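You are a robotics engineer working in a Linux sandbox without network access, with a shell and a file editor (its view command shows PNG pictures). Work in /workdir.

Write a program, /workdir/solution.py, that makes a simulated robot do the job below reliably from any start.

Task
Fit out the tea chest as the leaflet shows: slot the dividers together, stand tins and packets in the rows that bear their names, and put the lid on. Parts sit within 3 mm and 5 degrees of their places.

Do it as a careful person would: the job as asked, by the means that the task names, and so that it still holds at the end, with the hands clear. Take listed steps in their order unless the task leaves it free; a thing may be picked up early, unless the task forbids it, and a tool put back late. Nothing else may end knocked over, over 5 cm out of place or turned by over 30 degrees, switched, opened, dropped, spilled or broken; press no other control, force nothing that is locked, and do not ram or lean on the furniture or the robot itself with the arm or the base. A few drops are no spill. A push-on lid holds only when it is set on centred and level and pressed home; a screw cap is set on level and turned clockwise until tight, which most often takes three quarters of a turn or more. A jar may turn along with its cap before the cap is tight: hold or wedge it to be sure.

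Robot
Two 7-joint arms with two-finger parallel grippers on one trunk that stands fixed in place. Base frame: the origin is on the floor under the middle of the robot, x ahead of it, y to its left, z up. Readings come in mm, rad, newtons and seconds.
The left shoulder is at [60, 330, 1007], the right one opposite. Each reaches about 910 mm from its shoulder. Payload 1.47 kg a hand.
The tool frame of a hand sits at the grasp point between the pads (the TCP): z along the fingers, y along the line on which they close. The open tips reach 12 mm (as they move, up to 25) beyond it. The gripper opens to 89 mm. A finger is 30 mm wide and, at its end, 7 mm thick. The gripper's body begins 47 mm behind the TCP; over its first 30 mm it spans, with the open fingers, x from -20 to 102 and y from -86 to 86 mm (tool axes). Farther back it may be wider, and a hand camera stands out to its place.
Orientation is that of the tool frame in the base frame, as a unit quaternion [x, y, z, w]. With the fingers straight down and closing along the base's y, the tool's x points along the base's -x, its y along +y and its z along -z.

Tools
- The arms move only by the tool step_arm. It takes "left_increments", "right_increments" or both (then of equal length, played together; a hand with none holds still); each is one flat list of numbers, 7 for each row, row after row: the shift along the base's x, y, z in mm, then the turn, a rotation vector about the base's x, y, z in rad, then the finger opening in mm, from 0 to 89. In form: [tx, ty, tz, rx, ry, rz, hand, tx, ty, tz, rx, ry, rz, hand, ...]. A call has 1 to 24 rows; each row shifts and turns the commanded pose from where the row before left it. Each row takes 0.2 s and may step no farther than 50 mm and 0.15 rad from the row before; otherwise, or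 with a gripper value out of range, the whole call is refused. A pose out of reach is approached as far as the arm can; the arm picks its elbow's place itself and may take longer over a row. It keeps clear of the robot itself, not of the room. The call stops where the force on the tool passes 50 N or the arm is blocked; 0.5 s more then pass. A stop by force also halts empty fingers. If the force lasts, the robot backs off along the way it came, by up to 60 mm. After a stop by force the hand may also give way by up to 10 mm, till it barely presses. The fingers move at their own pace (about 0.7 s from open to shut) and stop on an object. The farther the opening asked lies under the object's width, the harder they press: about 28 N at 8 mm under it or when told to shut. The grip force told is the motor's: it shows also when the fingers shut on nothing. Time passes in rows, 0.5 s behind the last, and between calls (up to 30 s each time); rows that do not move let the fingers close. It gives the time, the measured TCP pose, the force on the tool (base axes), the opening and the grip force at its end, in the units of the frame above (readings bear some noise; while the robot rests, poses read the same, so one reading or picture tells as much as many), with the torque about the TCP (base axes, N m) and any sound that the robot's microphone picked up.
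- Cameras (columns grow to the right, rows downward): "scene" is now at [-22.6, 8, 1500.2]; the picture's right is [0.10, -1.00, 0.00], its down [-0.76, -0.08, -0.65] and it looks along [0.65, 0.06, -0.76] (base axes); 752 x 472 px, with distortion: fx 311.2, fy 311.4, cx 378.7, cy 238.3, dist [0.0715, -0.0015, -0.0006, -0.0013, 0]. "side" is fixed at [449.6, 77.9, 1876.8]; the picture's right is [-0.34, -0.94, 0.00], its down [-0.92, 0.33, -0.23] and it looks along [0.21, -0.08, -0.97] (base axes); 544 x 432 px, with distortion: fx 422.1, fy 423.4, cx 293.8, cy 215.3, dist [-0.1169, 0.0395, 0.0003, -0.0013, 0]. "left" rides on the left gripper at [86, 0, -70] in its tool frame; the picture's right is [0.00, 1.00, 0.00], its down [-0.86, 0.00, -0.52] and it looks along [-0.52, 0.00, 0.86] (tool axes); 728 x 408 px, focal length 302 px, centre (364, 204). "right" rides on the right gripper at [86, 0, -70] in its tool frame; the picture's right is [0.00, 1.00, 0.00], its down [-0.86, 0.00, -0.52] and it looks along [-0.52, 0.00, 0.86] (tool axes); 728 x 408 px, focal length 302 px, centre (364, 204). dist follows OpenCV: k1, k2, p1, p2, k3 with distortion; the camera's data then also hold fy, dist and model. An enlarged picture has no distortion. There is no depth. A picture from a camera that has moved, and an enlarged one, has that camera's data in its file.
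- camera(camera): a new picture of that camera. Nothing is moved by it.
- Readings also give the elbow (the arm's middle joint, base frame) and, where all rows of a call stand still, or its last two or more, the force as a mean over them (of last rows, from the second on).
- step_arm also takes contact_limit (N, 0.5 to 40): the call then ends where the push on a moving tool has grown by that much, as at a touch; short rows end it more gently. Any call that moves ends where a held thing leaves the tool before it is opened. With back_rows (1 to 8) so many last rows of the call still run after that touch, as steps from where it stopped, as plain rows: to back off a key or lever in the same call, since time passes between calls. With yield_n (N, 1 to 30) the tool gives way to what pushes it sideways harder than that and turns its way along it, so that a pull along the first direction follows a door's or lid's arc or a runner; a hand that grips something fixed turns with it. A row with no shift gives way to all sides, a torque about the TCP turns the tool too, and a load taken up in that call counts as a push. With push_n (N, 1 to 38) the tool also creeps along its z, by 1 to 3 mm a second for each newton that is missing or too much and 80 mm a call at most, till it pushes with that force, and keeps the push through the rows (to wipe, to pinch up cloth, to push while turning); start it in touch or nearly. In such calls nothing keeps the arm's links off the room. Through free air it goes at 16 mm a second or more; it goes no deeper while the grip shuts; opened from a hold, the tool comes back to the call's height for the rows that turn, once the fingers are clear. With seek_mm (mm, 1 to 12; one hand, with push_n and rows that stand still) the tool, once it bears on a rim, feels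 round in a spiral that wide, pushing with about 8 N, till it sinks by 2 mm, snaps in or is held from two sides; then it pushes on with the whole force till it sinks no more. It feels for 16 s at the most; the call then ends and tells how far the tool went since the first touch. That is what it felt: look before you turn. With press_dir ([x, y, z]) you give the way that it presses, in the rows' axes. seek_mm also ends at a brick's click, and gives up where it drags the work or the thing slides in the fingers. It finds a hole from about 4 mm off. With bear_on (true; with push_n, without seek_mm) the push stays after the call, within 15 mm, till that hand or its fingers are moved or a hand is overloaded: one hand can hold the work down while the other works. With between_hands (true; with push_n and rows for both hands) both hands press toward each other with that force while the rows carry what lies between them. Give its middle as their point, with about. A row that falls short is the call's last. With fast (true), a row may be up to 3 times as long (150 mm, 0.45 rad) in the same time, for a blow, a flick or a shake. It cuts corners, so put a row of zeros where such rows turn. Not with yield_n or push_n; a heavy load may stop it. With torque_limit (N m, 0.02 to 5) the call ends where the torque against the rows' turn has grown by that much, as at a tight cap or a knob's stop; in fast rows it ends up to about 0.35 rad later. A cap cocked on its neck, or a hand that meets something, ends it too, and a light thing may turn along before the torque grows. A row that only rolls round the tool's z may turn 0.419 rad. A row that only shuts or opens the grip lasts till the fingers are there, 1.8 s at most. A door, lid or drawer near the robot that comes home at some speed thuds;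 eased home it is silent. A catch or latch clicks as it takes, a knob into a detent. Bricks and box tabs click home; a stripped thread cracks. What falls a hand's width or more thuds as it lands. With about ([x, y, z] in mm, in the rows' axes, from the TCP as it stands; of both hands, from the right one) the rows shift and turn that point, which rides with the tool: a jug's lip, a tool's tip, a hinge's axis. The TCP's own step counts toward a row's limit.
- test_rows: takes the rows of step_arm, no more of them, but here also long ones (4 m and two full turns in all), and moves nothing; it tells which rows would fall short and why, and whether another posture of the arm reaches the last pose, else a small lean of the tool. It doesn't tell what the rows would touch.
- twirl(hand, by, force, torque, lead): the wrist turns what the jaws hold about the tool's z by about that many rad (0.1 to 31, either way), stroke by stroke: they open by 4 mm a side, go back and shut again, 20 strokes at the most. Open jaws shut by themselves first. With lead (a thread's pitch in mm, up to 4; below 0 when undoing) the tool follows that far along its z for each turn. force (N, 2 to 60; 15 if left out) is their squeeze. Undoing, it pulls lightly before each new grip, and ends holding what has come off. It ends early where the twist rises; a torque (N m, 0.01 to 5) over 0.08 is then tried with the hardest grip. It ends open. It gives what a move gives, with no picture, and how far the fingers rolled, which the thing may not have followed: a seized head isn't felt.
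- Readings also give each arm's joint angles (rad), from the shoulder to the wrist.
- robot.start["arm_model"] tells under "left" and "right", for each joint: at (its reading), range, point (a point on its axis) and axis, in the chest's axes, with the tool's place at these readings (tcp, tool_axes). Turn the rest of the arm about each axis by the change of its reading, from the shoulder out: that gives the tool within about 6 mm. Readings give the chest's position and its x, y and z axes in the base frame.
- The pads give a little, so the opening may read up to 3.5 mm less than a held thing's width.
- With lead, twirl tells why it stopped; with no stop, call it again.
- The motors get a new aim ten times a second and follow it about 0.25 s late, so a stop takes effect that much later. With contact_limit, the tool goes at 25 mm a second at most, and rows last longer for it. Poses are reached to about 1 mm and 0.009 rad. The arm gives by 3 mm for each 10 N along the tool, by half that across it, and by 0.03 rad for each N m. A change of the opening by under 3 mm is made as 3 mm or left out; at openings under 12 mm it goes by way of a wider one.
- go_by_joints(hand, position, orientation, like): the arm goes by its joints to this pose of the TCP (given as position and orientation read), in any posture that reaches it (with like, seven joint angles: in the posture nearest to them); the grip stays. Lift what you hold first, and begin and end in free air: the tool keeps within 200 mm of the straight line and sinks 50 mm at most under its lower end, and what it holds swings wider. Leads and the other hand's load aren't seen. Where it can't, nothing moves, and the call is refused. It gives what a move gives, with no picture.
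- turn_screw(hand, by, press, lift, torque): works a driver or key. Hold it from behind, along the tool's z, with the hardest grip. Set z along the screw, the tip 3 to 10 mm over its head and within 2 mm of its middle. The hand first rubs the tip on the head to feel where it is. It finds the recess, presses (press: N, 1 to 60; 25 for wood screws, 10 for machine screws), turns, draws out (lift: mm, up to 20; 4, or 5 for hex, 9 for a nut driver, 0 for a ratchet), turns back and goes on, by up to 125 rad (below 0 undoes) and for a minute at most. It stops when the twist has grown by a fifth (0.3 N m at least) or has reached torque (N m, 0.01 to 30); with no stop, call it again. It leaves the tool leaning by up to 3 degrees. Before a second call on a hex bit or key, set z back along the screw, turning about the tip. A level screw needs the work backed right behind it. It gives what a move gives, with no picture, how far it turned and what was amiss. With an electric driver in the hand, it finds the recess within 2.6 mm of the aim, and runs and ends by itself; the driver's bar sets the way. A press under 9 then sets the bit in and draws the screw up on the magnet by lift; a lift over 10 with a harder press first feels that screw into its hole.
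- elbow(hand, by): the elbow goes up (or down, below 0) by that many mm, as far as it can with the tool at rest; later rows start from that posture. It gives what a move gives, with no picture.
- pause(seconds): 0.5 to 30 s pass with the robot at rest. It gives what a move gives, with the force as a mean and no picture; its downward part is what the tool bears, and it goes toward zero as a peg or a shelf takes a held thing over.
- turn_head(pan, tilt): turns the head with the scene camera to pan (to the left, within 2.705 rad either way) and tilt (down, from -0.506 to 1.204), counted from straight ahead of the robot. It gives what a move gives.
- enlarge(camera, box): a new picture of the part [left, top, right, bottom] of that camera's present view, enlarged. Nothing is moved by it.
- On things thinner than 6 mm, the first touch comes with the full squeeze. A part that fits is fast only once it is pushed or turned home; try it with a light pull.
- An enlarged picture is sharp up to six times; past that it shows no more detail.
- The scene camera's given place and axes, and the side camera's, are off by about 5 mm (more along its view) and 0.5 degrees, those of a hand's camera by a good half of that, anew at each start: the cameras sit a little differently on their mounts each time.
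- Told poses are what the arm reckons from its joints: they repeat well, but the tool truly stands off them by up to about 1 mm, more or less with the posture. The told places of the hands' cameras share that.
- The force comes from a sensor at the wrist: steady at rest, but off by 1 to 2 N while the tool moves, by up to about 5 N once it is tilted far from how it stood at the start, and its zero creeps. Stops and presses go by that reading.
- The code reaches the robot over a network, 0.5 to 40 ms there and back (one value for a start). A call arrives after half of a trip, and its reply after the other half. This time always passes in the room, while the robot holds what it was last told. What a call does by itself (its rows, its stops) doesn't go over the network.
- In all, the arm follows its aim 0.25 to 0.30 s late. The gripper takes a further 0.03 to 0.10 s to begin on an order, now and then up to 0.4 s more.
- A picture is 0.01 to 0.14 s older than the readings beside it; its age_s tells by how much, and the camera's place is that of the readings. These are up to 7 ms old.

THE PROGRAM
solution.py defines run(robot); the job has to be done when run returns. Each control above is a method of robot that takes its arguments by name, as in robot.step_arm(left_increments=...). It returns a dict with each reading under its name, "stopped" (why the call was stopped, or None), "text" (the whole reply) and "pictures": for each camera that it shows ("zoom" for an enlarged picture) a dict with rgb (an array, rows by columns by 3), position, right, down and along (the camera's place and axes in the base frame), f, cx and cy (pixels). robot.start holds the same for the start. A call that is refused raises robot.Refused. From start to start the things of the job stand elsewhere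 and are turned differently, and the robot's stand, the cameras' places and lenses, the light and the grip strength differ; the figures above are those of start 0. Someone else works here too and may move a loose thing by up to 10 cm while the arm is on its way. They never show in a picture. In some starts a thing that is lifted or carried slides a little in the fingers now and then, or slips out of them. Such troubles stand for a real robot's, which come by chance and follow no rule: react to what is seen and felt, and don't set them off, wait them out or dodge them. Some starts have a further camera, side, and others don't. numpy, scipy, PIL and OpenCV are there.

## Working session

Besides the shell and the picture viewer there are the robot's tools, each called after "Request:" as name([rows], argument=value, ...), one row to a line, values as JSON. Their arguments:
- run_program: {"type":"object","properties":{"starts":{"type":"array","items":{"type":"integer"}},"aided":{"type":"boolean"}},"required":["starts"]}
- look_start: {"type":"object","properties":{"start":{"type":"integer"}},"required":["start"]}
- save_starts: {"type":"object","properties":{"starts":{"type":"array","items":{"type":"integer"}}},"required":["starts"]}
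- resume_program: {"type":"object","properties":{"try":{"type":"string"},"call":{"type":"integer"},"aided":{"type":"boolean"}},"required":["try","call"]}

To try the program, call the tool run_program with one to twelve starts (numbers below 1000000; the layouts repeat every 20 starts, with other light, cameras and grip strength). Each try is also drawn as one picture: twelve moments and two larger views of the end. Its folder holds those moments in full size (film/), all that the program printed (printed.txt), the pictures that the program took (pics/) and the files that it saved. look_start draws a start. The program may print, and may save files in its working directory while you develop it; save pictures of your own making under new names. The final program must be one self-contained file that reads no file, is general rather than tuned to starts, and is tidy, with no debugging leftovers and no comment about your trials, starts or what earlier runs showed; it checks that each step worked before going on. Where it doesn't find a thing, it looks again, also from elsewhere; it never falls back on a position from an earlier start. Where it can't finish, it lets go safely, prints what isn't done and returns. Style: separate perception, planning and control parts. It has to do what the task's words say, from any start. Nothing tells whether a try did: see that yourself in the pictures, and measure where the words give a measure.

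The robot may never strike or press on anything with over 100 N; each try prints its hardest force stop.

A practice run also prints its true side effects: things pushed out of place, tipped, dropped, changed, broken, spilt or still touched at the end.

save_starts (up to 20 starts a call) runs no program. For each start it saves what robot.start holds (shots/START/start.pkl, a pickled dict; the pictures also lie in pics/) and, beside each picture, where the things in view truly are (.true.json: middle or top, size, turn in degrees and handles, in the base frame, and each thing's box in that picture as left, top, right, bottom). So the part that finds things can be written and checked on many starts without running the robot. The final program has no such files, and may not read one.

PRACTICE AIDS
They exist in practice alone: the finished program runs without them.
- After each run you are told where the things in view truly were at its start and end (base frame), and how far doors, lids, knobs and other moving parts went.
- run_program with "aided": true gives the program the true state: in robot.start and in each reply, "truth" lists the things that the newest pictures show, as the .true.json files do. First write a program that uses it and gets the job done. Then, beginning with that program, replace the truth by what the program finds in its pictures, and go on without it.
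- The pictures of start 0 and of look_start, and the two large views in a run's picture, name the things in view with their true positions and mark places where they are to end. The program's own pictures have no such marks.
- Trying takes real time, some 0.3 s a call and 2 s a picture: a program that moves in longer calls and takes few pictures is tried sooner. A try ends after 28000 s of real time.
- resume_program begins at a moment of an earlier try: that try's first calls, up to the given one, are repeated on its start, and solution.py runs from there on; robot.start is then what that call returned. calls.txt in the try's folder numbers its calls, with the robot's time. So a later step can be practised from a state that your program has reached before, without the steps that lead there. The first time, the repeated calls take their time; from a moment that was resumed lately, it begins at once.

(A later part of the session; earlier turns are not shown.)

```bash
cd /workdir; cat src/40_world.py
```

```text
# ======================================================================================
# Perception II: finding the parts and keeping track of them
# ======================================================================================

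SEEN = 0.5                      # the least score at which a thing counts as seen


def rest_height(shape, attitude):
    return -(shape.corners @ attitude[2]).min()


@functools.lru_cache(maxsize=None)
def attitudes(shape, any_way_up):
    """The turns in which a tin or packet is looked for."""
    spins = [turn(spin * DEG * Z) for spin in range(0, 1 if shape.is_round else 90, 18)]
    tilts = np.linspace(0, np.pi, 9) if any_way_up else [0]
    return [turn(yaw * Z) @ turn(tilt * X) @ spin for tilt in tilts for spin in spins
            for yaw in np.linspace(0, 2 * np.pi, 1 + int(17 * np.sin(tilt)), endpoint=False)]


def flips(shape):
    """The turns that stand a part on another face and leave its outline much the same."""
    is_packet = shape in GOODS and not shape.is_round
    quarters = [side * np.pi / 2 * axis for side in (-1, 1) for axis in (X, Y) if is_packet]
    return [Pose(R=turn(vector)) for vector in (np.pi * X, *quarters)]


def new_lines(view, z, known):
    """The long straight edges of a picture that no known thing explains, were they all at one height."""
    edges = view.project(np.concatenate([
        t.pose(t.shape.points[facing(t.shape, t.pose.local(view.pose.p))]) for t in known]))
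    for (a, b), ends in zip(view.lines, view.on_plane(view.lines, z)):
        size, (du, dv) = length(ends[1] - ends[0]), unit(b - a)
        if size > 38:
            along, across = ((edges - (a + b) / 2) @ [[du, -dv], [dv, du]]).T
            if ((abs(along) < length(b - a) / 2) & (abs(across) < 1.3)).sum() < size / 8:
                yield ends


def lines_in_space(views, table, known, count=90):
    """The new straight edges over the table that the views agree on best."""
    depths = [view.depth_map([thing.solid for thing in known]) for view in views]
    heights = table + np.array([ends for ends in itertools.product(range(-12, 100, 3), repeat=2) if np.ptp(ends) < 42])
    shares, found = np.linspace(0.05, 0.95, 7)[:, None], []
    for view in views:
        for line in new_lines(view, table + 20, known):
            ends = view.on_plane(view.project(line), heights[:, :, None])
            along = ends[:, 1:] - ends[:, :1]
            points = ends[:, :1] + shares * along
            matched, shown = sum(
                other.edge_match(depth, other.pose.local(points), along @ other.pose.R, True, 1.5)
                for other, depth in zip(views, depths))
            score = matched / (shown + 10) * (abs(unit(along)[:, 0, 2]) < 0.45)
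            best = score.argmax()
            if heights[best].mean() > table + 1:
                found.append((score[best], ends[best]))
    return [ends for _, ends in sorted(found, key=lambda pair: -pair[0])[:count]]


def poses_along(shape, lines, rolls, floors):
    """Poses, rolled by so many degrees, that lay an edge of the shape along one of the lines."""
    found, box = [], np.minimum(shape.corners, shape.half)
    for (a, b), k in itertools.product(lines, (0, 1)):
        along, play = unit(b - a), shape.half[k] - length(b - a) / 2
        if play < -4:
            continue
        slides = np.outer(np.linspace(-play, play, int(abs(play) / 3) + 2), along)
        frame = axes_from(np.cross(along, np.cross(Z, along)), along) @ turn(-k * np.pi / 2 * Z)
        for R in turn(np.outer(rolls, along) * DEG) @ frame:
            for offset in box[box[:, k] > 0] * (np.arange(3) != k):
                p = (a + b) / 2 - R @ offset + slides
                lowest = p[:, 2] - rest_height(shape, R)
                found += [(q, R) for q in p[(lowest > floors[0] - 3) & (lowest < floors[-1] + 3)]]
    return found


def colour_spots(views, shape, floors, known):
    """Likely middles of a tin or packet: where the views show its colour, and no known one explains it."""
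    votes, points = [], []
    for view in views:
        width, height = view.size
        taken = np.isfinite(view.depth_map([t.solid for t in known if t.shape in GOODS]))
        free = np.float32(view.mask(shape.colour) & ~taken[:height, :width])
        step = max(2, int(6 * view.f / length(view.on_plane(view.size / 2, floors[0]) - view.pose.p)))
        dense = cv2.blur(free, (6 * step, 6 * step))
        pixels = np.argwhere(dense[::step, ::step] > 0.35)[:, ::-1] * step + 0.5
        points += [view.on_plane(pixels, floor + shape.half[2]) for floor in floors]
        votes.append(dense)
    points = np.concatenate(points)
    share, count = np.zeros((2, len(points)))
    for view, dense in zip(views, votes):
        pixels, eye = view.project(points), view.pose.p
        shown = view.inside(pixels) & (ray_entry(eye, points - eye, view.robot_solids) > 1)
        share[shown] += dense[tuple(pixels[shown].astype(int).T[::-1])]
        count += shown
    return points, share / (count + 0.3)


def best_apart(p, scores, count, apart, R=None):
    """The indices of the best places, no two of them nearer than a distance unless turned otherwise."""
    chosen, left = [], np.argsort(-scores)
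    while len(left) and len(chosen) < count:
        chosen.append(left[0])
        differs = np.linalg.norm(p[left] - p[left[0]], axis=1) > apart
        left = left[differs if R is None else differs | (R[left, :, 2] @ R[left[0], :, 2] < 0.7)]
    return chosen


def find_chest(view):
    """The chest, from the four colour strips in a line on its front wall; or None."""
    strips = []
    for colour in (shape.colour for shape in GOODS):
        count, labels = cv2.connectedComponents(np.uint8(view.mask(colour)))
        for label in range(1, count):
            pixels = np.argwhere(labels == label)[:, ::-1] + 0.5
            if len(pixels) >= 12:
                thin, wide = np.sqrt(np.linalg.eigvalsh(np.cov(pixels.T)) + 0.05)
                if wide > 3 * thin and wide > 3:
                    strips.append((colour, pixels.mean(0), wide * np.sqrt(12)))
    best, best_score = None, SEEN
    for (colour, a, size), (other, b, _) in itertools.permutations(strips, 2):
        if colour == other or not 0.9 < length(b - a) / size < 1.7:
            continue
        for apart in (2, 3):
            for _, c, _ in strips:
                if length(a + apart * (b - a) - c) < 0.2 * size:
                    chest, score = chest_at_strips(view, a, c, apart)
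                    if score > best_score:
                        best, best_score = chest, score
    return best


def chest_at_strips(view, first, later, apart):
    """The best chest for two strips that lie so many rows apart, and its score."""
    eye = view.pose.p
    a, b = view.on_plane(np.array([first, later]), eye[2] - 1) - eye
    a, b = eye + np.array([a, b]) * apart * CELL / length(b - a)
    R = turn((heading(a - b) - np.pi / 2) * Z)
    scorer, results = Scorer([view], CHEST, []), []
    for row in ROWS[:len(ROWS) - apart]:
        chest = Thing(CHEST, Pose(a - R @ (STRIP[0], row, RIM), R))
        guess = Guess(chest, (2, 2, 12), (0, 0, 1), axes_from(a - eye, X))
        guess.sigma[3:] = 0.5 * DEG
        search(scorer, guess, draws=300)
        results.append((chest, scorer.of(chest.pose)))
    chest, score = max(results, key=lambda result: result[1])
    return Thing(CHEST, level_pose(chest.pose.p, heading(chest.pose.x))), score


def word_turn(view, thing):
    """By how much to turn a tin's or packet's frame so that the word on top runs along -y.

    Gives None where the word can't be read.
    """
    top = thing.pose @ Pose(thing.shape.half[2] * Z)
    ticks = np.linspace(18, -18, 73)
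    x, y = np.meshgrid(ticks, ticks, indexing="ij")
    pixels = view.project(top(np.stack([x, y, 0 * x], -1)))
    if not view.inside(pixels).all() or angle(top.z, view.pose.p - top.p) > 60 * DEG:
        return None
    face = view.sample(view.image, pixels)
    ink = np.linalg.norm(face - cv2.medianBlur(np.uint8(face), 25), axis=2) * (np.hypot(x, y) < 17.5)
    word = np.zeros((60, 260), np.uint8)
    cv2.putText(word, thing.shape.name.split()[0].upper(), (8, 50), cv2.FONT_HERSHEY_SIMPLEX, 1.8, 255, 8)
    left, upper, width, height = cv2.boundingRect(word)
    word = word[upper:upper + height, left:left + width]
    inked = np.argwhere(ink > 0.5 * np.percentile(ink, 97)) - 36.0
    spread, directions = np.linalg.eigh(inked.T @ inked / len(inked))
    size = np.clip(np.rint(np.sqrt(spread[::-1]) * (3.5, 3.3)), 4, 72).astype(int)
    word = np.float32(cv2.resize(word, tuple(size), interpolation=cv2.INTER_AREA))
    slant = np.degrees(np.arctan2(*directions[:, 1]))
    matches = {}
    for degrees in (slant + half + fine for half in (0, 180) for fine in range(-5, 6)):
        upright = cv2.warpAffine(np.float32(ink), cv2.getRotationMatrix2D((36, 36), degrees, 1), (73, 73))
        matches[degrees] = cv2.matchTemplate(upright, word, cv2.TM_CCOEFF_NORMED).max()
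    degrees = max(matches, key=matches.get)
    if matches[degrees] < 0.4:
        return None
    return -DEG * (degrees if thing.shape.is_round else 90 * round(degrees / 90))


class World:
    """What is known of the chest and the parts round it."""

    def __init__(self, chest):
        self.chest, self.things, self.rows = chest, [chest], None
        self.table = chest.pose.p[2]
        self.homes = []                 # the things as they stood at first
        self.misses = []                # tool poses at which a grasp has failed

    def besides(self, thing):
        return [other for other in self.things if other is not thing]

    def of_kind(self, shape):
        return [thing for thing in self.things if thing.shape is shape]

    def missing(self):
        return [shape for shape, count in KIT.items() for _ in range(count - len(self.of_kind(shape)))]

    def in_chest(self, thing):
        return bool((abs(self.chest.pose.local(thing.pose.p)[:2]) < OUTER).all()) and not thing.held

    def astray(self, thing):
        """Whether a thing is anywhere but upright on the table."""
        return self.in_chest(thing) or not self.level(thing)

    def uncovered(self):
        return any(not self.astray(lid) for lid in self.of_kind(LID))

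    def forget(self, thing):
        self.things = self.besides(thing)

    def score(self, views, thing):
        return Scorer(views, thing.shape, self.besides(thing)).of(thing.pose)

    def shows(self, views, thing):
        """The share of a thing's edge points that these views can show, summed over them."""
        scorer = Scorer(views, thing.shape, self.besides(thing))
        return scorer.sums(thing.pose.p[None], thing.pose.R[None], 1.0)[1, 0] / min(300, len(thing.shape.points))

    def sight_chest(self, view, calibrated=True):
        """Where one view alone sees the chest, or None."""
        seen, others = Thing(CHEST, self.chest.pose), self.besides(self.chest)
        scorer, found = Scorer([view], CHEST, others), {}

        def try_out(guess, draws):
            search(scorer, guess, draws=draws)
            fit([view], [guess], others + [seen])
            found[seen.pose] = scorer.of(seen.pose)

        for spread in (2.5,) if calibrated else (20, 10):
            try_out(Guess(seen, (spread, spread, min(spread, 10)), (0, 0, spread / 9)), int(300 * spread))
        first = max(found, key=found.get)
        sight = first.p - view.pose.p
        # The chest's many parallel edges match in part at slightly wrong distances as well.
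        for share in () if calibrated else np.linspace(-0.03, 0.03, 8):
            seen.pose = first + share * sight
            try_out(Guess(seen, (1.5, 1.5, length(sight) / 300), 0.6, axes_from(sight, X)), 500)
        return max(found, key=found.get) if max(found.values()) >= SEEN else None

    def register(self, view, seen):
        """Move a view's camera so that the chest, which it sees at some pose, is where it belongs."""
        view.move_to(self.chest.pose @ seen.inverse() @ view.pose)

    def calibrate(self, views):
        """Place the chest on the table and correct the cameras' mounts. Gives the views used."""
        self.chest.pose.p[2] = self.table
        seen = {view: self.sight_chest(view, calibrated=False) for view in views}
        used = [view for view in views if seen[view]]
        if not used:
            return []
        weights = [length(seen[view].p - view.pose.p) ** -2 for view in used]
        p, x = np.average([(seen[view].p, seen[view].x) for view in used], 0, weights)
        self.chest.pose = level_pose((*p[:2], self.table), heading(x))
        mounts = {view.mount: [other for other in used if other.mount is view.mount] for view in used}
        for mount, own in mounts.items():
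            for view in own:
                self.register(view, seen[view])
            shared = np.mean([view.slack.value for view in own], 0)
            mount.set(mount.value + shared)
            for view in own:
                view.slack.value, view.slack.sigma = view.slack.value - shared, Slack(0.35, 0.04).sigma
        fit(used, [Guess(self.chest, (20, 20, 0.05), (0, 0, 3))], [self.chest], list(mounts),
            (1.5, 1.5, 1.2, 1, 0.8, 0.6, 0.6))
        for mount, own in mounts.items():
            self.balance(mount, own)
        return [view for view in used if self.score([view], self.chest) >= SEEN]

    def balance(self, mount, views):
        """Undo a camera's colour cast, by the board round the chest."""
        outline = rectangle(*np.add(OUTER, 14))
        ring = np.concatenate([np.linspace(a, b, 30) for a, b in zip(outline, np.roll(outline, 1, 0))])
        points, seen = self.chest.pose(np.column_stack([ring, np.zeros(len(ring))])), []
        for view in views:
            pixels, eye = view.project(points), view.pose.p
            clear = ray_entry(eye, points - eye, [self.chest.solid] + view.robot_solids) > 1
            seen += list(view.sample(view.image, pixels[None])[0, clear & view.inside(pixels)] + 1)
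        if len(seen) > 20:
            tint = np.median([colour / colour[1] for colour in seen], 0)
            mount.gains = np.float32(np.clip(BOARD_TINT / tint, 0.75, 1.3))

    def align(self, views):
        """Shift each of these views a little, so that it agrees with the known things."""
        for view in views:
            view.slack = Slack(1.5, 0.2)
        fit(views, [Guess(thing, 0.01, 0.01) for thing in self.things if thing.shape is not HOLDER],
            self.things, windows=(3, 2.5, 2, 1.5, 1, 0.7))
        for view in views:
            view.fix()

    def read_rows(self, view):
        """Which goods each row is marked for."""
        along = np.linspace(-0.8, 0.8, 9) * STRIP[1]
        pixels = view.project(self.chest.pose([[(STRIP[0], y + d, RIM) for d in along] for y in ROWS]))
        share = {shape: view.sample(np.float32(view.mask(shape.colour)), pixels).mean(1) for shape in GOODS}
        self.rows = max(itertools.permutations(GOODS),
                        key=lambda order: sum(share[shape][i] for i, shape in enumerate(order)))

    def level(self, thing):
        """Set a thing that nearly stands on the table or in the chest exactly so. Tells if it does."""
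        pose, floor = thing.pose, self.table
        if thing.shape in KIT and self.in_chest(thing):
            floor = self.chest.pose.p[2] + (LEDGE if thing.shape is LID else FLOOR)
        z = floor + rest_height(thing.shape, np.eye(3))
        if abs(pose.p[2] - z) > 2.5 or (1 - pose.z[2] ** 2) * thing.shape.radius ** 2 > 4 or pose.z[2] < 0:
            return False
        thing.pose = level_pose((*pose.p[:2], z), heading(pose.x))
        return True

    def resting_guess(self, thing, shift, turning):
        """A guess for a thing that is not held: level things only slide and turn."""
        if thing.shape in DIVIDERS and self.in_chest(thing) and thing.pose.z[2] > 0.98:
            return Guess(thing, (0.4, 0.6, shift), (2, turning, 0.3), thing.pose.R)
        if not self.level(thing):
            return self.free_guess(thing, shift, turning)
        if thing.shape is LID and self.in_chest(thing):
            return Guess(thing, shift, 0.7)
        return Guess(thing, (shift, shift, 0.3), (0, 0, 0 if thing.shape.is_round else turning))

    @staticmethod
    def free_guess(thing, shift, turning):
        own = (10 if thing.shape in DIVIDERS else turning, turning, 0 if thing.shape.is_round else turning)
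        return Guess(thing, shift, own, thing.pose.R)

    def chest_guess(self, shift, turning, without=None):
        contents = [t for t in self.besides(without) if t.shape in KIT and self.in_chest(t)]
        guess = Guess(self.chest, (shift, shift, 0.5), (0, 0, turning), riders=contents)
        guess.prior = guess.prior + (self.table - guess.prior.p[2]) * Z
        guess.value[2] = self.chest.pose.p[2] - self.table
        return guess

    def track(self, views, guess, anchored=False, least=SEEN):
        """Find a thing near its known pose; where it is not seen the pose stays as it was.

        Anchored, the chest is fitted along with it, so the two agree closely.
        """
        thing = guess.thing
        scorer = Scorer(views, thing.shape, self.besides(thing))
        guesses = [guess, self.chest_guess(1, 0.2, thing)] if anchored else [guess]
        unknowns = guesses + [view.slack for view in views]
        things = self.things + [thing] * (thing not in self.things)
        before = [unknown.value for unknown in unknowns]
        best, best_score = before, 0.0
        for searching in (False, True):
            if searching:
                search(scorer, guess, draws=600 if thing.shape in GOODS else 1500)
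            fit(views, guesses, things)
            if thing.shape in DIVIDERS and slide_along(scorer, guess):
                fit(views, guesses, things)
            score = scorer.of(thing.pose)
            if score > best_score + 0.02:
                best, best_score = [unknown.value for unknown in unknowns], score
            for unknown, value in zip(unknowns, before):
                unknown.set(value)
        for unknown, value in zip(unknowns, best if best_score >= least else before):
            unknown.set(value)
        return best_score

    def move_chest(self, pose):
        """Take the chest, with what stands in it, to be at another pose."""
        self.chest_guess(0, 0).set(np.r_[(pose.p - self.chest.pose.p)[:2], 0, 0, 0, self.chest.pose.turn_to(pose)[2]])

    def track_chest(self, views):
        """Follow the chest, and with it what stands in it. Tells whether it was seen."""
        return any(self.track(views, self.chest_guess(shift, shift / 3)) >= SEEN for shift in (1.5, 7))

    def confirm(self, views, thing):
        """Check a thing against new views, and forget it if it has moved much or is gone."""
        known = thing.pose
        if self.shows(views, thing) < 0.2:
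            return
        score = self.track(views, self.resting_guess(thing, 2, 1))
        moved = length(thing.pose.p - known.p)
        if score < SEEN or moved > 5:
            self.forget(thing)
        elif not self.level(thing) or (moved < 1.6 and length(known.turn_to(thing.pose)) < 2 * DEG):
            thing.pose = known

    def overlaps(self, thing):
        """Whether a thing would take up the room of a known one."""
        return any((a.distance(b.pose(b.shape.core)) < -0.5).mean() > 0.06
                   for other in self.besides(thing) if other.shape is not HOLDER
                   for a, b in ((other, thing), (thing, other)))

    def rests(self, thing):
        """Whether a thing touches the table or a known thing, rather than hanging in the air."""
        points = thing.pose(thing.shape.points)
        gaps = [other.distance(points).min() for other in self.besides(thing)]
        return min(points[:, 2].min() - self.table, *gaps) < 3.5

    def candidates(self, views, shape, any_way_up):
        """Likely poses of a missing shape anywhere in these views."""
        wanted, scorer = self.missing().count(shape), Scorer(views, shape, self.things)
        floors = self.table + np.arange(0, 57 if any_way_up else 1, 8)

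        def best_of(found, count):
            if not found:
                return []
            p, R = map(np.array, zip(*found))
            best = [Pose(p[i], R[i]) for i in best_apart(p, scorer(p, R, 4.5, 120), 10 * count, 14, R)]
            return [pose for pose in best if shape in GOODS or not self.overlaps(Thing(shape, pose + 2 * Z))][:count]

        if shape not in GOODS and any_way_up:
            rolls = range(-18, 19, 3) if shape is LID else range(0, 360, 15)
            lines = lines_in_space(views, self.table, self.things)
            return best_of(poses_along(shape, lines, rolls, floors), 2 * wanted + 3)
        if shape not in GOODS:
            top = self.table + rest_height(shape, np.eye(3)) + shape.half[2]
            lines = [line for view in views for line in new_lines(view, top, self.things)]
            return best_of(poses_along(shape, lines, [0], floors), 2 * wanted + 5)
        points, votes = colour_spots(views, shape, floors, self.things)
        poses = []
        for i in best_apart(points, votes, 2 * wanted + 1, 30):
            near = np.linalg.norm(points - points[i], axis=1) < 22
            spots = points[near][best_apart(points[near], votes[near], 40, 6 if any_way_up else 3)]
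            poses += best_of(list(itertools.product(spots, attitudes(shape, any_way_up))), 1 + any_way_up)
        return poses

    def rate(self, views, shape, pose, any_way_up):
        """Fit a new thing near a pose. Gives its score and the thing."""
        thing = Thing(shape, pose)
        guess = (self.free_guess if any_way_up else self.resting_guess)(
            thing, 4, 8 if shape in GOODS else 3 if any_way_up else 0.8)
        score = self.track(views, guess, least=0)
        in_view = np.any([view.inside(view.project(thing.pose(shape.points))) for view in views], 0).mean()
        return score * (in_view > 0.7), thing

    def find(self, views, shape, any_way_up):
        """Add the missing things of a kind: those that stand upright on the table, or all."""
        if shape not in self.missing():
            return
        rated = [self.rate(views, shape, pose, free) for free in {any_way_up and shape not in GOODS, any_way_up}
                 for pose in self.candidates(views, shape, free)]
        if any_way_up and rated and shape is not LID:
            p, scores = np.array([t.pose.p for _, t in rated]), np.array([score for score, _ in rated])
            for i in best_apart(p, scores, self.missing().count(shape) + 1, 30):
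                rated += [self.rate(views, shape, rated[i][1].pose @ flip, True)
                          for flip in flips(shape) if scores[i] > 0.35]
        for score, thing in sorted(rated, key=lambda pair: -pair[0]):
            if score > SEEN and shape in self.missing() and self.rests(thing) and not self.overlaps(thing):
                self.level(thing)
                self.things.append(thing)

    def note_layout(self):
        """Remember where the parts stand at first, and add the blocks that hold the dividers."""
        self.homes = [Thing(t.shape, t.pose) for t in self.things if t.shape in KIT and not self.astray(t)]
        for home in [t for t in self.homes if t.shape in DIVIDERS]:
            x = home.shape.half[0] - 27
            self.things += [Thing(HOLDER, home.pose @ Pose((side * x, 0, -9))) for side in (-1, 1)]
```

```bash
cd /workdir; cat src/50_planning.py
```

```text
# ======================================================================================
# Planning: places, reach, grasps and ways
# ======================================================================================

REACH = 640.0                   # the longest span from shoulder to wrist that is planned for
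ELBOW_ROOM = 470.0              # how far to either side a wrist may go
HAUL = 100.0                    # the height over the table at which both hands carry a divider
DOWN = np.diag([1.0, -1.0, -1.0])


class Place:
    """Where the leaflet puts a part, in the chest's frame."""

    def __init__(self, shape, position, yaw=0.0):
        self.shape, self.local = shape, level_pose(position, yaw)
        self.attempts = 0

    def goals(self, chest):
        """The poses that fill the place, each with what it costs: words should face the front."""
        step = 180 if self.shape not in GOODS else 15 if self.shape.is_round else 90
        return [(self.pose(chest) @ level_pose((0, 0, 0), degrees * DEG),
                 40.0 * (self.shape in GOODS and degrees != 0)) for degrees in range(0, 360, step)]

    def pose(self, chest):
        return chest.pose @ self.local

    def nearest_goal(self, chest, pose):
        return min((goal for goal, _ in self.goals(chest)), key=lambda goal: length(pose.turn_to(goal)))

    def misfit(self, chest, thing):
        """How far a thing is from this place, as a share of what is allowed."""
        goal = self.nearest_goal(chest, thing.pose)
        turned = angle(goal.z, thing.pose.z) if self.shape.is_round else length(goal.turn_to(thing.pose))
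        return max(length(thing.pose.p - goal.p) / 3, turned / (5 * DEG))


def leaflet(rows):
    """The places in the order in which they are filled."""
    middle = FLOOR + LONG.half[2]
    places = [Place(LONG, (x, 0, middle), np.pi / 2) for x in (-CELL / 2, CELL / 2)]
    places += [Place(SHORT, (0, y, middle)) for y in (-CELL, 0, CELL)]
    places += [Place(shape, (x, ROWS[rows.index(shape)], FLOOR + shape.half[2]))
               for shape in GOODS for x in (CELL, 0, -CELL)]
    return places + [Place(LID, (0, 0, LEDGE))]


def tool_axes(azimuth, lean=0.0, roll=0.0):
    """Fingers down, camera toward an azimuth; leant toward that, then rolled about it (degrees)."""
    return turn(azimuth * DEG * Z) @ turn(roll * DEG * X) @ turn(-lean * DEG * Y) @ DOWN


def bearing(side, tool):
    return heading(tool.p - SHOULDER[side])


def swing_and_azimuth(tool, near):
    """A tool's tilt as a rotation vector, and the azimuth of its camera nearest to a given one."""
    swing = unit(np.cross(-Z, tool.z)) * angle(-Z, tool.z)
    return swing, near + (heading(turn(-swing) @ tool.x) - near + np.pi) % (2 * np.pi) - np.pi


def in_reach(side, tool):
    offset = tool.p - SHOULDER[side]
    along = offset @ tool.z
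    span = np.hypot(along - FLANGE, length(offset - along * tool.z) - 76)
    if span > REACH or abs(tool.p[1] - FLANGE * tool.z[1]) > ELBOW_ROOM:
        return False
    ahead = bearing(side, tool)
    swing, azimuth = swing_and_azimuth(tool, ahead)
    return length(swing) < 56 * DEG and abs(azimuth - ahead) < 150 * DEG


def between(side, start, end, pace, azimuth=None):
    """Poses from start to end, at most a pace apart; the wrist turns within its range."""
    swing_a, azimuth_a = swing_and_azimuth(start, bearing(side, start) if azimuth is None else azimuth)
    swing_b, azimuth_b = swing_and_azimuth(end, bearing(side, end))
    turning = np.hypot(length(swing_b - swing_a), azimuth_b - azimuth_a)
    count = int(np.ceil(max(length(end.p - start.p) / pace, turning / min(0.13, pace / 100), 1e-3)))
    return [Pose(start.p + share * (end.p - start.p), turn(swing_a + share * (swing_b - swing_a))
                 @ turn((azimuth_a + share * (azimuth_b - azimuth_a)) * Z) @ DOWN)
            for share in np.arange(1, count + 1) / count]


@functools.lru_cache(maxsize=None)
def hand_points(opening):
    return np.concatenate([box_surface(box, 7 if box[1, 2] > -20 else 18)[0]
                           for box in hand_blocks(opening)])


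def clearance(points, things, table):
    """The least distance from some points to the table and these things."""
    least = points[:, 2].min() - table
    for thing in things:
        corners = thing.corners
        near = ((points > corners.min(0) - 15) & (points < corners.max(0) + 15)).all(1)
        if near.any():
            least = min(least, thing.distance(points[near]).min())
    return least


class Grasp:
    """A way to hold a thing: the tool in the thing's frame as it closes, and once it holds it."""

    def __init__(self, closing, width, gaps, cost, holding=None):
        self.closing, self.width, self.cost = closing, width, cost
        self.openings = [round(width + gap) for gap in gaps]
        self.holding = holding or closing


def tool_at(tip, axes, opening):
    return Pose(np.asarray(tip) - fingertip(opening) * axes[:, 2], axes)


@functools.lru_cache(maxsize=None)
def goods_grasps(shape):
    """Across the top, with the fingers' lowest corners above the dividers once it is in its cell."""
    width, lowest = 2 * shape.half[0], 2 * LONG.half[2] + 2.5 - shape.half[2]
    grasps = []
    for azimuth in range(-180, 180, 15 if shape.is_round else 90):
        for lean in range(-54, 55, 3):
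            axes = tool_axes(azimuth, lean)
            uphill = axes[:, 0] * np.sign(lean)
            tip = lowest * Z + 15 * uphill[2] * Z + min(abs(lean) / 3, 5) * uphill * (1, 1, 0)
            cost = abs(lean - 6) + 8 * (lean < 0) + abs(azimuth) / 6
            grasps.append(Grasp(tool_at(tip, axes, width), width, (17, 11, 6), cost))
    return grasps


@functools.lru_cache(maxsize=None)
def divider_grasps(shape):
    """A pinch at the middle of the upper edge. Rolled, it tips the divider in its holders."""
    top, thickness = shape.half[2], 2 * shape.half[1]
    grasps = []
    for azimuth, lean, roll in itertools.product((0, 180), (15, 10, 0, 25), range(-40, 41, 2)):
        axes, depth = tool_axes(azimuth, lean, roll), 12 - min(abs(roll) / 10, 3)
        facing_sign = np.sign(axes[1, 2]) or 1.0
        tipped = turn(facing_sign * min(abs(roll), 11) * DEG * X)
        foot = np.array([0, 0.6 * facing_sign * (roll != 0), -top])
        near = foot + tipped @ (0, -facing_sign * thickness / 2, 2 * top - depth)
        far = foot + tipped @ (0, facing_sign * thickness / 2, 2 * top)
        tip = near + axes[:, 1] * ((far - near) @ axes[:, 1]) / 2
        holding = tool_at((0, 0, top - depth), tool_axes(azimuth, lean), thickness)
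        cost = abs(roll) + abs(lean - 14) / 2
        grasps.append(Grasp(tool_at(tip, axes, thickness), thickness, (16, 12, 8), cost, holding))
    return grasps


@functools.lru_cache(maxsize=None)
def lid_grasps(_):
    """By the head of the knob."""
    width = 2 * KNOB[1]
    return [Grasp(tool_at((KNOB[0] - 12) * Z, tool_axes(azimuth, lean), width), width, (27,), abs(lean - 10))
            for azimuth in range(-180, 180, 30) for lean in range(-20, 31, 5)]


def grasps_of(shape):
    return (goods_grasps if shape in GOODS else divider_grasps if shape in DIVIDERS else lid_grasps)(shape)


def all_round_grasps(thing):
    """Across any two opposite faces of a tin or packet, however it lies."""
    shape = thing.shape
    sides = [turn(azimuth * DEG * Z) for azimuth in range(0, 360, 20 if shape.is_round else 90)]
    ends = [turn(side * np.pi / 2 * X) for side in (-1, 1)]
    for frame, lean in itertools.product(sides + ends, range(0, 360, 9)):
        axes, by_ends = frame @ tool_axes(0, lean), abs(frame[2, 1]) > 0.5
        width = 2 * shape.half[2 if by_ends else 0]
        _, slant, pointing = (thing.pose.R @ axes)[2]
        for depth in (8, -2, -10) if pointing < -0.55 else ():
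            # On a tin's round side the pads have to cover a part of the line where it is widest.
            if by_ends or not shape.is_round or (5 - depth) * abs(np.tan(lean * DEG)) < 12:
                cost = 40 * (1 + pointing) + 60 * abs(slant) + 8 - depth
                yield Grasp(tool_at(depth * axes[:, 2], axes, width), width, (17, 11, 6), cost)


@functools.lru_cache(maxsize=None)
def edge_grasps(shape):
    """Across the width of a divider that lies flat, with room for the other hand at its middle."""
    half_length, half_thickness, half_width = shape.half
    pinches = np.concatenate([grasp.holding(hand_points(22)) for grasp in divider_grasps(shape) if grasp.cost < 1])
    grasps = []
    for x, face, azimuth, lean in itertools.product((-110, -85, -52, 52, 85, 110), (-1, 1), (0, 180), range(-40, 41, 8)):
        frame = turn(face * np.pi / 2 * X)
        for roll, depth in itertools.product((0, -8, 8, -16, 16, -24, 24), (-0.9, 3, 7, 11)):
            axes = tool_axes(azimuth, lean, roll)
            corner, side = 15 * np.sign(axes[2, 0].round(3)) * axes[:, 0], half_width * abs(axes[2, 1])
            tool = tool_at(frame @ (corner + (x, 0, side - half_thickness - depth)), frame @ axes, 2 * half_width)
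            if abs(x) < half_length - 8 and 2 * side < depth + 3:
                grasps.append(Grasp(tool, 2 * half_width, (16, 10), 2 * abs(lean) + 3 * abs(roll) - 3 * depth))
    near = pinches[pinches[:, 2] < 110]
    return [grasp for grasp in grasps if block_distance(hand_blocks(44), grasp.closing.local(near)).min() > 4]


class Transfer:
    """A planned move of a thing: which arm, how it holds it, and where it takes it."""

    def __init__(self, thing, side, grasp, opening, goal, cost):
        self.thing, self.side, self.grasp, self.opening = thing, side, grasp, opening
        self.goal, self.cost = goal, cost
        self.place = None               # the place that the goal fills, if any

    @property
    def tool(self):
        return self.thing.pose @ self.grasp.closing

    @property
    def vantage(self):
        """From where the hand looks at the thing before it is taken."""
        return hover_over(self.thing, self.tool, self.opening)


class Haul(Transfer):
    """A move of a divider between both shut hands. The clamp gives their poses in its frame."""

    def __init__(self, thing, clamp, goal):
        super().__init__(thing, "left", Grasp(clamp["left"], 0, (), 0), 60, goal, 0)
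        self.clamp = clamp

    @property
    def vantage(self):
        return Pose(self.thing.pose.p + (-80, 0, 110), tool_axes(0, 35))


def hover_over(thing, tool, opening):
    """The tool raised, and drawn back as it points, till the fingers are over the thing."""
    way = unit(Z - (thing.shape in DIVIDERS) * tool.z * 3)
    lowest = tool(hand_points(opening))[:, 2].min()
    return tool + way * (thing.corners[:, 2].max() + 8 - lowest) / way[2]


def free_opening(world, thing, side, grasp):
    """The widest opening with which the hand gets round a thing untouched, or None."""
    tool, others = thing.pose @ grasp.closing, world.besides(thing)
    for opening in grasp.openings:
        hover = hover_over(thing, tool, opening)
        poses = [tool.toward(hover, share) for share in (0, 0.5, 1)]
        if in_reach(side, hover) and all(
                clearance(pose(hand_points(opening)), others, world.table) > 2 for pose in poses):
            return opening
    return None


def wrist_turn(side, tool):
    """How far the hand's camera is turned from the way the arm points."""
    ahead = bearing(side, tool)
    return abs(swing_and_azimuth(tool, ahead)[1] - ahead)


def plan_transfer(world, thing, grasps, goals_for, sides=tuple(SIDES)):
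    """The best way to bring a thing to a goal, or None. goals_for(side, grasp) lists (pose, cost)."""
    options = []
    for grasp, side in itertools.product(grasps, sides):
        tool = thing.pose @ grasp.closing
        if in_reach(side, tool):
            cost = grasp.cost + 2 * wrist_turn(side, tool)
            cost += 20 * (side != ("right" if thing.shape in GOODS else "left"))
            cost += 15 * sum(length(tool.p - miss.p) < 8 and length(tool.turn_to(miss)) < 10 * DEG
                             for miss in world.misses)
            options += [(cost + extra, side, grasp, goal) for goal, extra in goals_for(side, grasp)]
    openings, others = {}, world.besides(thing)
    for cost, side, grasp, goal in sorted(options, key=lambda option: option[0]):
        tool = goal @ grasp.holding
        if openings.get((side, grasp), 0) is None or not (in_reach(side, tool) and in_reach(side, tool + 60 * Z)):
            continue
        if (side, grasp) not in openings:
            openings[side, grasp] = free_opening(world, thing, side, grasp)
        if openings[side, grasp] and clearance(tool(hand_points(grasp.openings[-1])), others, world.table) > 1.5:
            return Transfer(thing, side, grasp, openings[side, grasp], goal, cost)
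    return None


def plan_placing(world, things, places, sides=tuple(SIDES)):
    """The best transfer of one of these things to one of these places, or None."""
    plans = []
    for thing, place in itertools.product(things, places):
        if thing.shape is not place.shape or thing.pose.z[2] < (0.8 if thing.shape in GOODS else 0.55):
            continue
        loose = [other for other in world.besides(thing) if other.shape in KIT and not other.seated]
        if clearance(place.pose(world.chest)(thing.shape.core), loose, -np.inf) < 10:
            continue
        goals = [(goal, cost + 2 * length(thing.pose.turn_to(goal))) for goal, cost in place.goals(world.chest)]
        plan = plan_transfer(world, thing, grasps_of(thing.shape), lambda *_: goals, sides)
        if plan:
            plan.place = place
            plans.append(plan)
    return min(plans, key=lambda plan: plan.cost + length(plan.thing.pose.p - plan.goal.p) / 30, default=None)


def plan_righting(world, thing):
    """Set a tin or packet on a free spot: upright, or else lying with its top toward the arm."""
    others = [other for other in world.besides(thing) if other.shape is not HOLDER]
    rooms = [(min(other.distance(home.pose.p[None])[0] for other in others), home.pose.p)
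             for home in world.homes if home.shape in GOODS]
    spots = sorted(((p[0] / 20 - min(room, 70), *p[:2]) for room, p in rooms if room > 40))[:4]

    def goals_for(side, grasp):
        tool = grasp.holding
        first = Z if abs(tool.y[2]) < 0.5 else X
        for up in (sign * axis for sign in (-1, 1) for axis in (first, np.cross(tool.y, first))):
            if up[2] < -0.5 or up @ tool.z > -0.58:
                continue
            for azimuth, (spot_cost, x, y) in itertools.product(range(-120, 121, 30), spots):
                R = turn(azimuth * DEG * Z) @ axes_from(up, tool.x).T
                height = thing.shape.half[2 if up[2] > 0.5 else 0]
                goal = Pose((x, y, world.table + height), R)
                cost = 40 * (1 + up @ tool.z) + abs(azimuth) / 15 + spot_cost / 3
                if up[2] > 0.5:
                    yield goal, cost
                elif length(goal.p - thing.pose.p) > 30:
                    yield goal, cost + 150 + 60 * angle(goal.z, (SHOULDER[side] - goal.p) * (1, 1, 0))

    return plan_transfer(world, thing, all_round_grasps(thing), goals_for)


def plan_handing_over(world, thing):
    """Take a fallen divider by its edges and hold it aslant, its top edge toward the other hand."""
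    meeting = world.chest.pose.p + (-70, 0, 135)

    def goals_for(side, grasp):
        for yaw, half_turn in itertools.product((0, -25, 25), (0, np.pi)):
            goal = Pose(meeting, turn(yaw * DEG * Z) @ turn(SIDES[side] * np.pi / 4 * X) @ turn(half_turn * Z))
            yield goal, abs(yaw) / 3 + 8 * wrist_turn(side, goal @ grasp.holding)

    return plan_transfer(world, thing, edge_grasps(thing.shape), goals_for)


def clamping_pose(world, thing, side):
    """Where a shut hand stands just off its own end of a fallen divider, in that one's frame; or None."""
    out = thing.pose.x * np.copysign(1, thing.pose.x[1] * SIDES[side])
    frame = Pose(thing.pose.p + (thing.shape.half[0] + 18) * out, axes_from(np.cross(out, np.cross(Z, out)), out))
    across = frame.local(thing.pose.p + thing.pose.z) - frame.local(thing.pose.p)
    options = itertools.product((7, 4, 1, -1), (0, -4, 4, -8, 8), (0, 6, 12), range(-40, 41, 3))
    for depth, aside, lean, roll in sorted(options, key=lambda o: abs(o[3]) / 3 + o[2] + abs(o[1]) - 2 * o[0]):
        axes = tool_axes(0, lean, roll)
        tool = frame @ tool_at(aside * across + depth * axes[:, 2], axes, 0)
        poses = [tool.toward(hover_over(thing, tool, 0), share) for share in (0, 0.5, 1)]
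        if in_reach(side, tool) and in_reach(side, tool + HAUL * Z) and all(
                clearance(pose(hand_points(0)), world.besides(thing), world.table) > 0.6 for pose in poses):
            return thing.pose.inverse() @ tool
    return None


def plan_hauling(world, thing):
    """Carry a divider between both hands on to the lid, where one hand can take it by its edges."""
    clamp = {side: clamping_pose(world, thing, side) for side in SIDES}
    lids = [lid for lid in world.of_kind(LID) if not world.astray(lid)]
    if not lids or not all(clamp.values()):
        return None
    along = np.copysign(1, thing.pose.x[1]) * Y
    level = thing.pose.turned(unit(np.cross(thing.pose.x, along)) * angle(thing.pose.x, along)).R
    flat = axes_from(np.copysign(1, level[0, 2]) * X, along)
    spots = [lids[0].pose((x, y, LID.half[2])) for x in range(-80, 81, 20) for y in range(-110, 111, 20)]
    for R, spot in itertools.product((flat, level), sorted(spots, key=length)):
        goal = Pose(spot + (rest_height(thing.shape, R) + 1) * Z, R)
        tools = {side: goal @ tool for side, tool in clamp.items()}
        points = np.concatenate([goal(thing.shape.points), *(tool(hand_points(0)) for tool in tools.values())])
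        if length(goal.p - thing.pose.p) > 50 and all(in_reach(*pair) for pair in tools.items()) and clearance(
                points + 8 * Z, world.besides(thing), world.table) > 0:
            return Haul(thing, clamp, goal)
    return None


def plan_rescue(world, thing):
    """A transfer after which a thing that can't go to its place at once is better placed for it."""
    if thing.shape in GOODS:
        return plan_righting(world, thing)
    if thing.shape in DIVIDERS:
        return plan_handing_over(world, thing) or plan_hauling(world, thing)
    poses = [home.pose.turned(yaw * Z) for home in world.homes if home.shape is LID for yaw in (0, np.pi)]
    goals = [(pose, 20 * length(thing.pose.turn_to(pose))) for pose in poses]
    return plan_transfer(world, thing, lid_grasps(LID), lambda *_: goals)


def way_over(side, start, end, points, things, table, margin):
    """Corners of a way up, across and down that keeps points of the tool frame clear."""
    lowest = min(start.p[2], end.p[2])
    for height in np.arange(lowest, lowest + 240, 4):
        corners = [pose + max(height - pose.p[2], 0) * Z for pose in (start, end)]
        poses = [corners[0], *between(side, *corners, 14)[:-1]]
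        if all(clearance(pose(points), things, table) > margin for pose in poses):
            break
    return [*corners, end]
```

```bash
cd /workdir; cat src/60_control.py src/65_lookout.py
```

```text
# ======================================================================================
# Control: the arms and the cameras
# ======================================================================================

class Trouble(Exception):
    """A step did not go as planned; the scene has to be looked at anew."""


class Arm:
    """One arm, with the thing that it holds."""

    def __init__(self, rig, side):
        self.rig, self.side = rig, side
        self.aim = min(self.opening, 88.0)
        self.load = self.in_hand = None # the thing that it holds, and its pose in the tool's frame
        self.width = self.origin = None # how wide that is between the fingers, and where it lay
        self.zero = np.zeros(3)         # the force reading with nothing touched
        self.lead = np.zeros(3)         # how far nudges have put the aim ahead of the tool
        self.home = Pose((430, 420 * SIDES[side], 1000), tool_axes(0, 10))

    def reading(self, name):
        return self.rig.readings[f"{self.side}_{name}"]

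    @property
    def pose(self):
        return Pose(self.reading("position"), Rotation.from_quat(self.reading("orientation")).as_matrix())

    @property
    def opening(self):
        return float(self.reading("opening"))

    @property
    def force(self):
        return np.array(self.reading("wrist_force")) - self.zero

    @property
    def solids(self):
        return arm_solids(self.side, self.pose, self.opening, np.array(self.reading("elbow")))

    def tare(self):
        self.zero = np.array(self.reading("wrist_force"))

    def take(self, thing, in_hand):
        self.load, self.in_hand = thing, in_hand
        thing.pose, thing.held = self.pose @ in_hand, True

    def forget_load(self):
        if self.load:
            self.load.held, self.load = False, None

    def tool_for(self, pose):
        """The tool's pose that puts the held thing at this pose."""
        return pose @ self.in_hand.inverse()

    def send(self, steps, touch=None):
        """Play steps (shift, turn). With touch (N), stop at a touch and return whether one came."""
        limit = {} if touch is None else {"contact_limit": touch}
        for first in range(0, len(steps), 24):
            rows = [float(v) for step in steps[first:first + 24] for v in (*step, self.aim)]
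            reply = self.rig.call("step_arm", **{f"{self.side}_increments": rows}, **limit)
            stopped = reply["stopped"]
            if self.load:
                self.load.pose = self.pose @ self.in_hand
                if self.opening < self.width - 4 or "left the tool" in (stopped or ""):
                    name = self.load.shape.name
                    self.forget_load()
                    raise Trouble(f"the {name} slipped out of the fingers")
            if "out of reach" in reply["text"]:
                raise Trouble(f"the {self.side} arm fell short")
            if stopped and touch is None:
                raise Trouble(f"the {self.side} arm stopped: {stopped}")
            if stopped:
                return True
        return False

    def move(self, *corners, pace=40.0, touch=None):
        """Go through these poses in straight lines, pausing at each."""
        here, steps = self.pose, []
        azimuth = bearing(self.side, here) + SIDES[self.side] * self.reading("joint angles")[6]
        for corner in corners:
            if steps and length(corner.p - here.p) < 0.5 and length(here.turn_to(corner)) < 0.005:
                continue
            steps += [np.zeros(6)] * bool(steps)
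            for pose in between(self.side, here, corner, pace, azimuth):
                steps.append(np.r_[pose.p - here.p, here.turn_to(pose)])
                here = pose
            azimuth = None
        steps[0][:3] -= self.lead
        self.lead = np.zeros(3)
        touched = self.send(steps, touch)
        if not touched and length(self.pose.p - here.p) > 12:
            raise Trouble(f"the {self.side} arm fell short")
        return touched

    def settle(self, target, tries=3):
        """Correct the last bit, which the joints' friction holds back."""
        for _ in range(tries):
            if length(self.pose.p - target.p) < 0.7 and length(self.pose.turn_to(target)) < 0.007:
                break
            self.move(target, pace=10)

    def nudge(self, shift, turning=(0, 0, 0), rows=1):
        """Shift and turn the arm's aim, wherever the tool itself stands."""
        aim = self.pose.p + self.lead + shift
        self.send([np.r_[shift, turning] / rows] * rows)
        self.lead = aim - self.pose.p

    def touch_down(self, depth):
        """Lower the tool till it bears lightly on something, and tell whether it does."""
        self.tare()
        lowest = self.pose + -depth * Z
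        for _ in range(4):
            self.move(lowest, pace=2.5, touch=5)
            self.nudge(-2 * Z)
            if self.force[2] > 2:
                return True
        return False

    def grip(self, opening):
        self.aim = float(np.clip(opening, 0, 88))
        self.send([np.zeros(6)])

    def let_go(self, opening):
        self.forget_load()
        self.grip(opening)

    def swing(self, pose):
        """Go through free air by the joints, into a posture with the elbow up."""
        try:
            self.rig.call("go_by_joints", hand=self.side, position=pose.p.tolist(),
                          orientation=Rotation.from_matrix(pose.R).as_quat().tolist(),
                          like=[0.0, -0.4, 0.0, 2.3, 0.0, 0.9, 0.0])
        except Trouble:
            pass
        self.lead = np.zeros(3)
        if length(self.pose.p - pose.p) > 20 or length(self.pose.turn_to(pose)) > 0.1:
            self.move(pose)


class Rig:
    """The robot: its latest readings, its arms and its cameras."""

    def __init__(self, robot):
        self.robot, self.readings = robot, dict(robot.start)
        self.arms = {side: Arm(self, side) for side in SIDES}
        self.mounts = {"scene": Mount((5, 5, 10), 0.6), **{side: Mount((3, 3, 6), 0.35) for side in SIDES}}
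        self.head = None

    def call(self, name, **arguments):
        try:
            reply = getattr(self.robot, name)(**arguments)
        except self.robot.Refused as refusal:
            raise Trouble(f"{name} was refused: {refusal}") from None
        self.readings.update(reply)
        return reply

    def other(self, arm):
        return next(other for other in self.arms.values() if other is not arm)

    def move_both(self, paths):
        """Take the tools, together, through a list of poses for each arm."""
        rows = {f"{arm.side}_increments": [float(v) for a, b in zip([arm.pose, *path], path)
                                           for v in (*(b.p - a.p), *a.turn_to(b), arm.aim)]
                for arm, path in paths.items()}
        reply = self.call("step_arm", **rows)
        if reply["stopped"] or "out of reach" in reply["text"]:
            raise Trouble("the two arms did not get there")

    def as_view(self, camera, picture):
        return View(picture, self.mounts[camera], [s for arm in self.arms.values() for s in arm.solids])

    def turn_head(self, pan, tilt):
        self.call("turn_head", pan=pan, tilt=tilt)
        self.head = self.as_view("scene", self.call("camera", camera="scene")["pictures"]["scene"])

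    def view(self, side):
        return self.as_view(side, self.call("camera", camera=side)["pictures"][side])

    def enlarge(self, camera, low, high, size):
        """A view that takes in these pixels of a camera's picture, as large as is sharp."""
        half = size * np.clip(((high - low) / size).max(), 1 / 6, 1) / 2
        middle = np.clip((low + high) / 2, half, size - half)
        box = [int(round(v)) for v in (*(middle - half), *(middle + half))]
        return self.as_view(camera, self.call("enlarge", camera=camera, box=box)["pictures"]["zoom"])

    def zoom(self, camera, points):
        """A view that takes in these points."""
        if camera == "scene":
            pixels, size = self.head.project(points), self.head.size
        else:
            seen, size = (self.arms[camera].pose @ EYE).local(points), np.array([728, 408])
            pixels = size / 2 + 302 * seen[:, :2] / np.maximum(seen[:, 2:], 1)
        return self.enlarge(camera, pixels.min(0) - 6, pixels.max(0) + 6, size)

# ======================================================================================
# Looking: which pictures to take, to keep the world up to date
# ======================================================================================

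class Lookout:
    def __init__(self, rig):
        self.rig, self.world = rig, None
        self.aheads = itertools.cycle((10, -70, -50, 35, -20))

    def find_chest(self):
        for pan, tilt in ((0.0, 0.8), (0.4, 0.8), (-0.4, 0.8), (0.0, 1.1), (0.0, 0.5)):
            self.rig.turn_head(pan, tilt)
            size = self.rig.head.size
            for share in (0.25, 0.15):
                chest = find_chest(self.rig.enlarge("scene", size * (0.5 - share), size * (0.5 + share), size))
                if chest:
                    return chest
        raise Trouble("the chest was not found")

    def feel_table(self, arm):
        """The height of the table, from a light touch on the floor of the chest."""
        chest, start = self.world.chest.pose, arm.pose
        arm.aim = 0.0
        arm.move(tool_at(chest.p + (FLOOR + 22) * Z, tool_axes(0), 0))
        if arm.touch_down(42):
            self.world.table = arm.pose((0, 0, fingertip(arm.opening)))[2] - FLOOR
        arm.move(start)

    def begin(self):
        """Find the chest, and bring all cameras to agree on where it is."""
        for _ in range(3):
            self.world = World(self.find_chest())
            chest = self.world.chest
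            views = [self.rig.zoom("scene", chest.corners)]
            for side, sign in SIDES.items():
                arm = self.rig.arms[side]
                arm.move(Pose(chest.pose.p + (-30, 10 * sign, 172), tool_axes(0, 15)))
                views.append(self.rig.view(side))
                if side == "left":
                    self.feel_table(arm)
                arm.move(Pose(chest.pose.p + (-50, 75 * sign, 155), tool_axes(-83 * sign, 25)))
                views.append(self.rig.view(side))
                arm.move(arm.home)
                arm.swing(arm.home)
            if len({view.mount for view in self.world.calibrate(views)}) == len(self.rig.mounts):
                self.world.read_rows(views[0])
                return
        raise Trouble("the cameras do not agree on the chest")

    def tiles(self, *asides):
        """Scene views of patches of the table, so far to the left of the chest."""
        patch = np.array(list(itertools.product((-130, 180), (-165, 165), (0, 50))))
        return [self.rig.zoom("scene", self.world.chest.pose.p + aside * Y + patch) for aside in asides]

    def views_from_above(self):
        """The table from the hands' cameras, from somewhere else each time."""
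        views = []
        for side, asides in (("left", (300, 60)), ("right", (-330, -120))):
            arm = self.rig.arms[side]
            for aside in asides:
                arm.swing(Pose(self.world.chest.pose.p + (next(self.aheads), aside, 215), tool_axes(0, 30)))
                views.append(self.rig.view(side))
            arm.swing(arm.home)
        self.world.align(views)
        return views

    def survey(self, first=False):
        """Check every known part against new pictures, and look for those that are missing."""
        world, views = self.world, self.tiles(0, 300, -300)
        uncovered = world.uncovered()
        if not world.track_chest(views) and uncovered:
            world.move_chest(self.find_chest().pose)
            views = self.tiles(0, 300, -300)
            world.track_chest(views)
        for thing in [t for t in world.things if t.shape in KIT and not t.seated]:
            if uncovered or not world.in_chest(thing):
                world.confirm(views, thing)
        for shape in KIT if first else ():
            world.find(views, shape, any_way_up=False)
        for _ in range(2):
            if world.missing():
                more = views + self.views_from_above() + self.tiles(440, -440)
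                for shape in KIT:
                    world.find(more, shape, any_way_up=True)

    def views_from_afar(self, thing, cameras):
        """Views of a thing along with the chest, from those of these cameras that see the chest."""
        world, views = self.world, []
        for camera in cameras:
            view = self.rig.zoom(camera, np.concatenate([thing.corners, world.chest.corners]))
            sighted = world.sight_chest(view)
            if sighted:
                world.register(view, sighted)
                view.slack.sigma = Slack(1.2, 0.08).sigma
                views.append(view)
        return views

    def look_at(self, arm, thing):
        """Make sure of a thing with the hand's camera, and of a fallen divider from afar as well."""
        world, views = self.world, [self.rig.view(arm.side)]
        inside = world.in_chest(thing) and world.track_chest(views)
        if thing.shape in DIVIDERS and world.astray(thing):
            views += self.views_from_afar(thing, ["scene"])
        turning = 3 if thing.shape in GOODS else 0.7
        if world.track(views, world.resting_guess(thing, 2, turning), inside) < SEEN:
            raise Trouble(f"the {thing.shape.name} is not where it was")
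        if thing.shape in GOODS:
            thing.pose = thing.pose.turned((word_turn(views[0], thing) or 0) * thing.pose.z)

    def views_of_work(self, arm, thing, helper=None):
        """The thing and the chest from the hand, and for large things from afar as well."""
        views = [self.rig.view(arm.side)]
        seen = self.world.track_chest(views)
        views += self.views_from_afar(thing, ("scene", helper.side) if helper else ())
        if not seen and len(views) == 1:
            raise Trouble("the chest is not where it was")
        return views

    def measure_load(self, arm, helper=None):
        """Measure how the held thing sits in the fingers, and where the chest is from it."""
        thing, tool = arm.load, arm.pose
        views = self.views_of_work(arm, thing, helper)
        askew = 1.5 if thing.shape is LID else 0.7
        for scale in (1, 3):
            guess = Guess(thing, scale * np.array([2, 0.4, 2]), scale * np.array([askew, 3, askew]),
                          tool.R, tool((0, 0, 18)))
            if self.world.track(views, guess, anchored=True) >= SEEN:
                rolled = word_turn(views[0], thing) if thing.shape.is_round else None
                if rolled and np.cos(rolled) > np.cos(20 * DEG):
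                    thing.pose = thing.pose.turned(rolled * thing.pose.z)
                arm.take(thing, tool.inverse() @ thing.pose)
                return
        raise Trouble(f"the {thing.shape.name} is not seen in the hand")

    def check_placed(self, arm, thing, helper=None):
        views = self.views_of_work(arm, thing, helper)
        if self.world.track(views, self.world.resting_guess(thing, 1.5, 1.5), anchored=True) < SEEN:
            raise Trouble(f"the {thing.shape.name} is not where it was let go")

    def check_lid(self, arm, lid, helper):
        """The lid hides the chest, but it sinks to the ledge only where the chest is under it."""
        views = [self.rig.view(arm.side), *(self.rig.zoom(camera, lid.corners) for camera in ("scene", helper.side))]
        for view in views[1:]:
            view.slack.sigma = Slack(1.2, 0.08).sigma
        seat = lid.pose
        if self.world.track(views, Guess(lid, 2, 0.7)) < SEEN:
            raise Trouble("the lid is not where it was let go")
        if self.world.level(lid):
            lid.pose, lid.seated = seat, True
```

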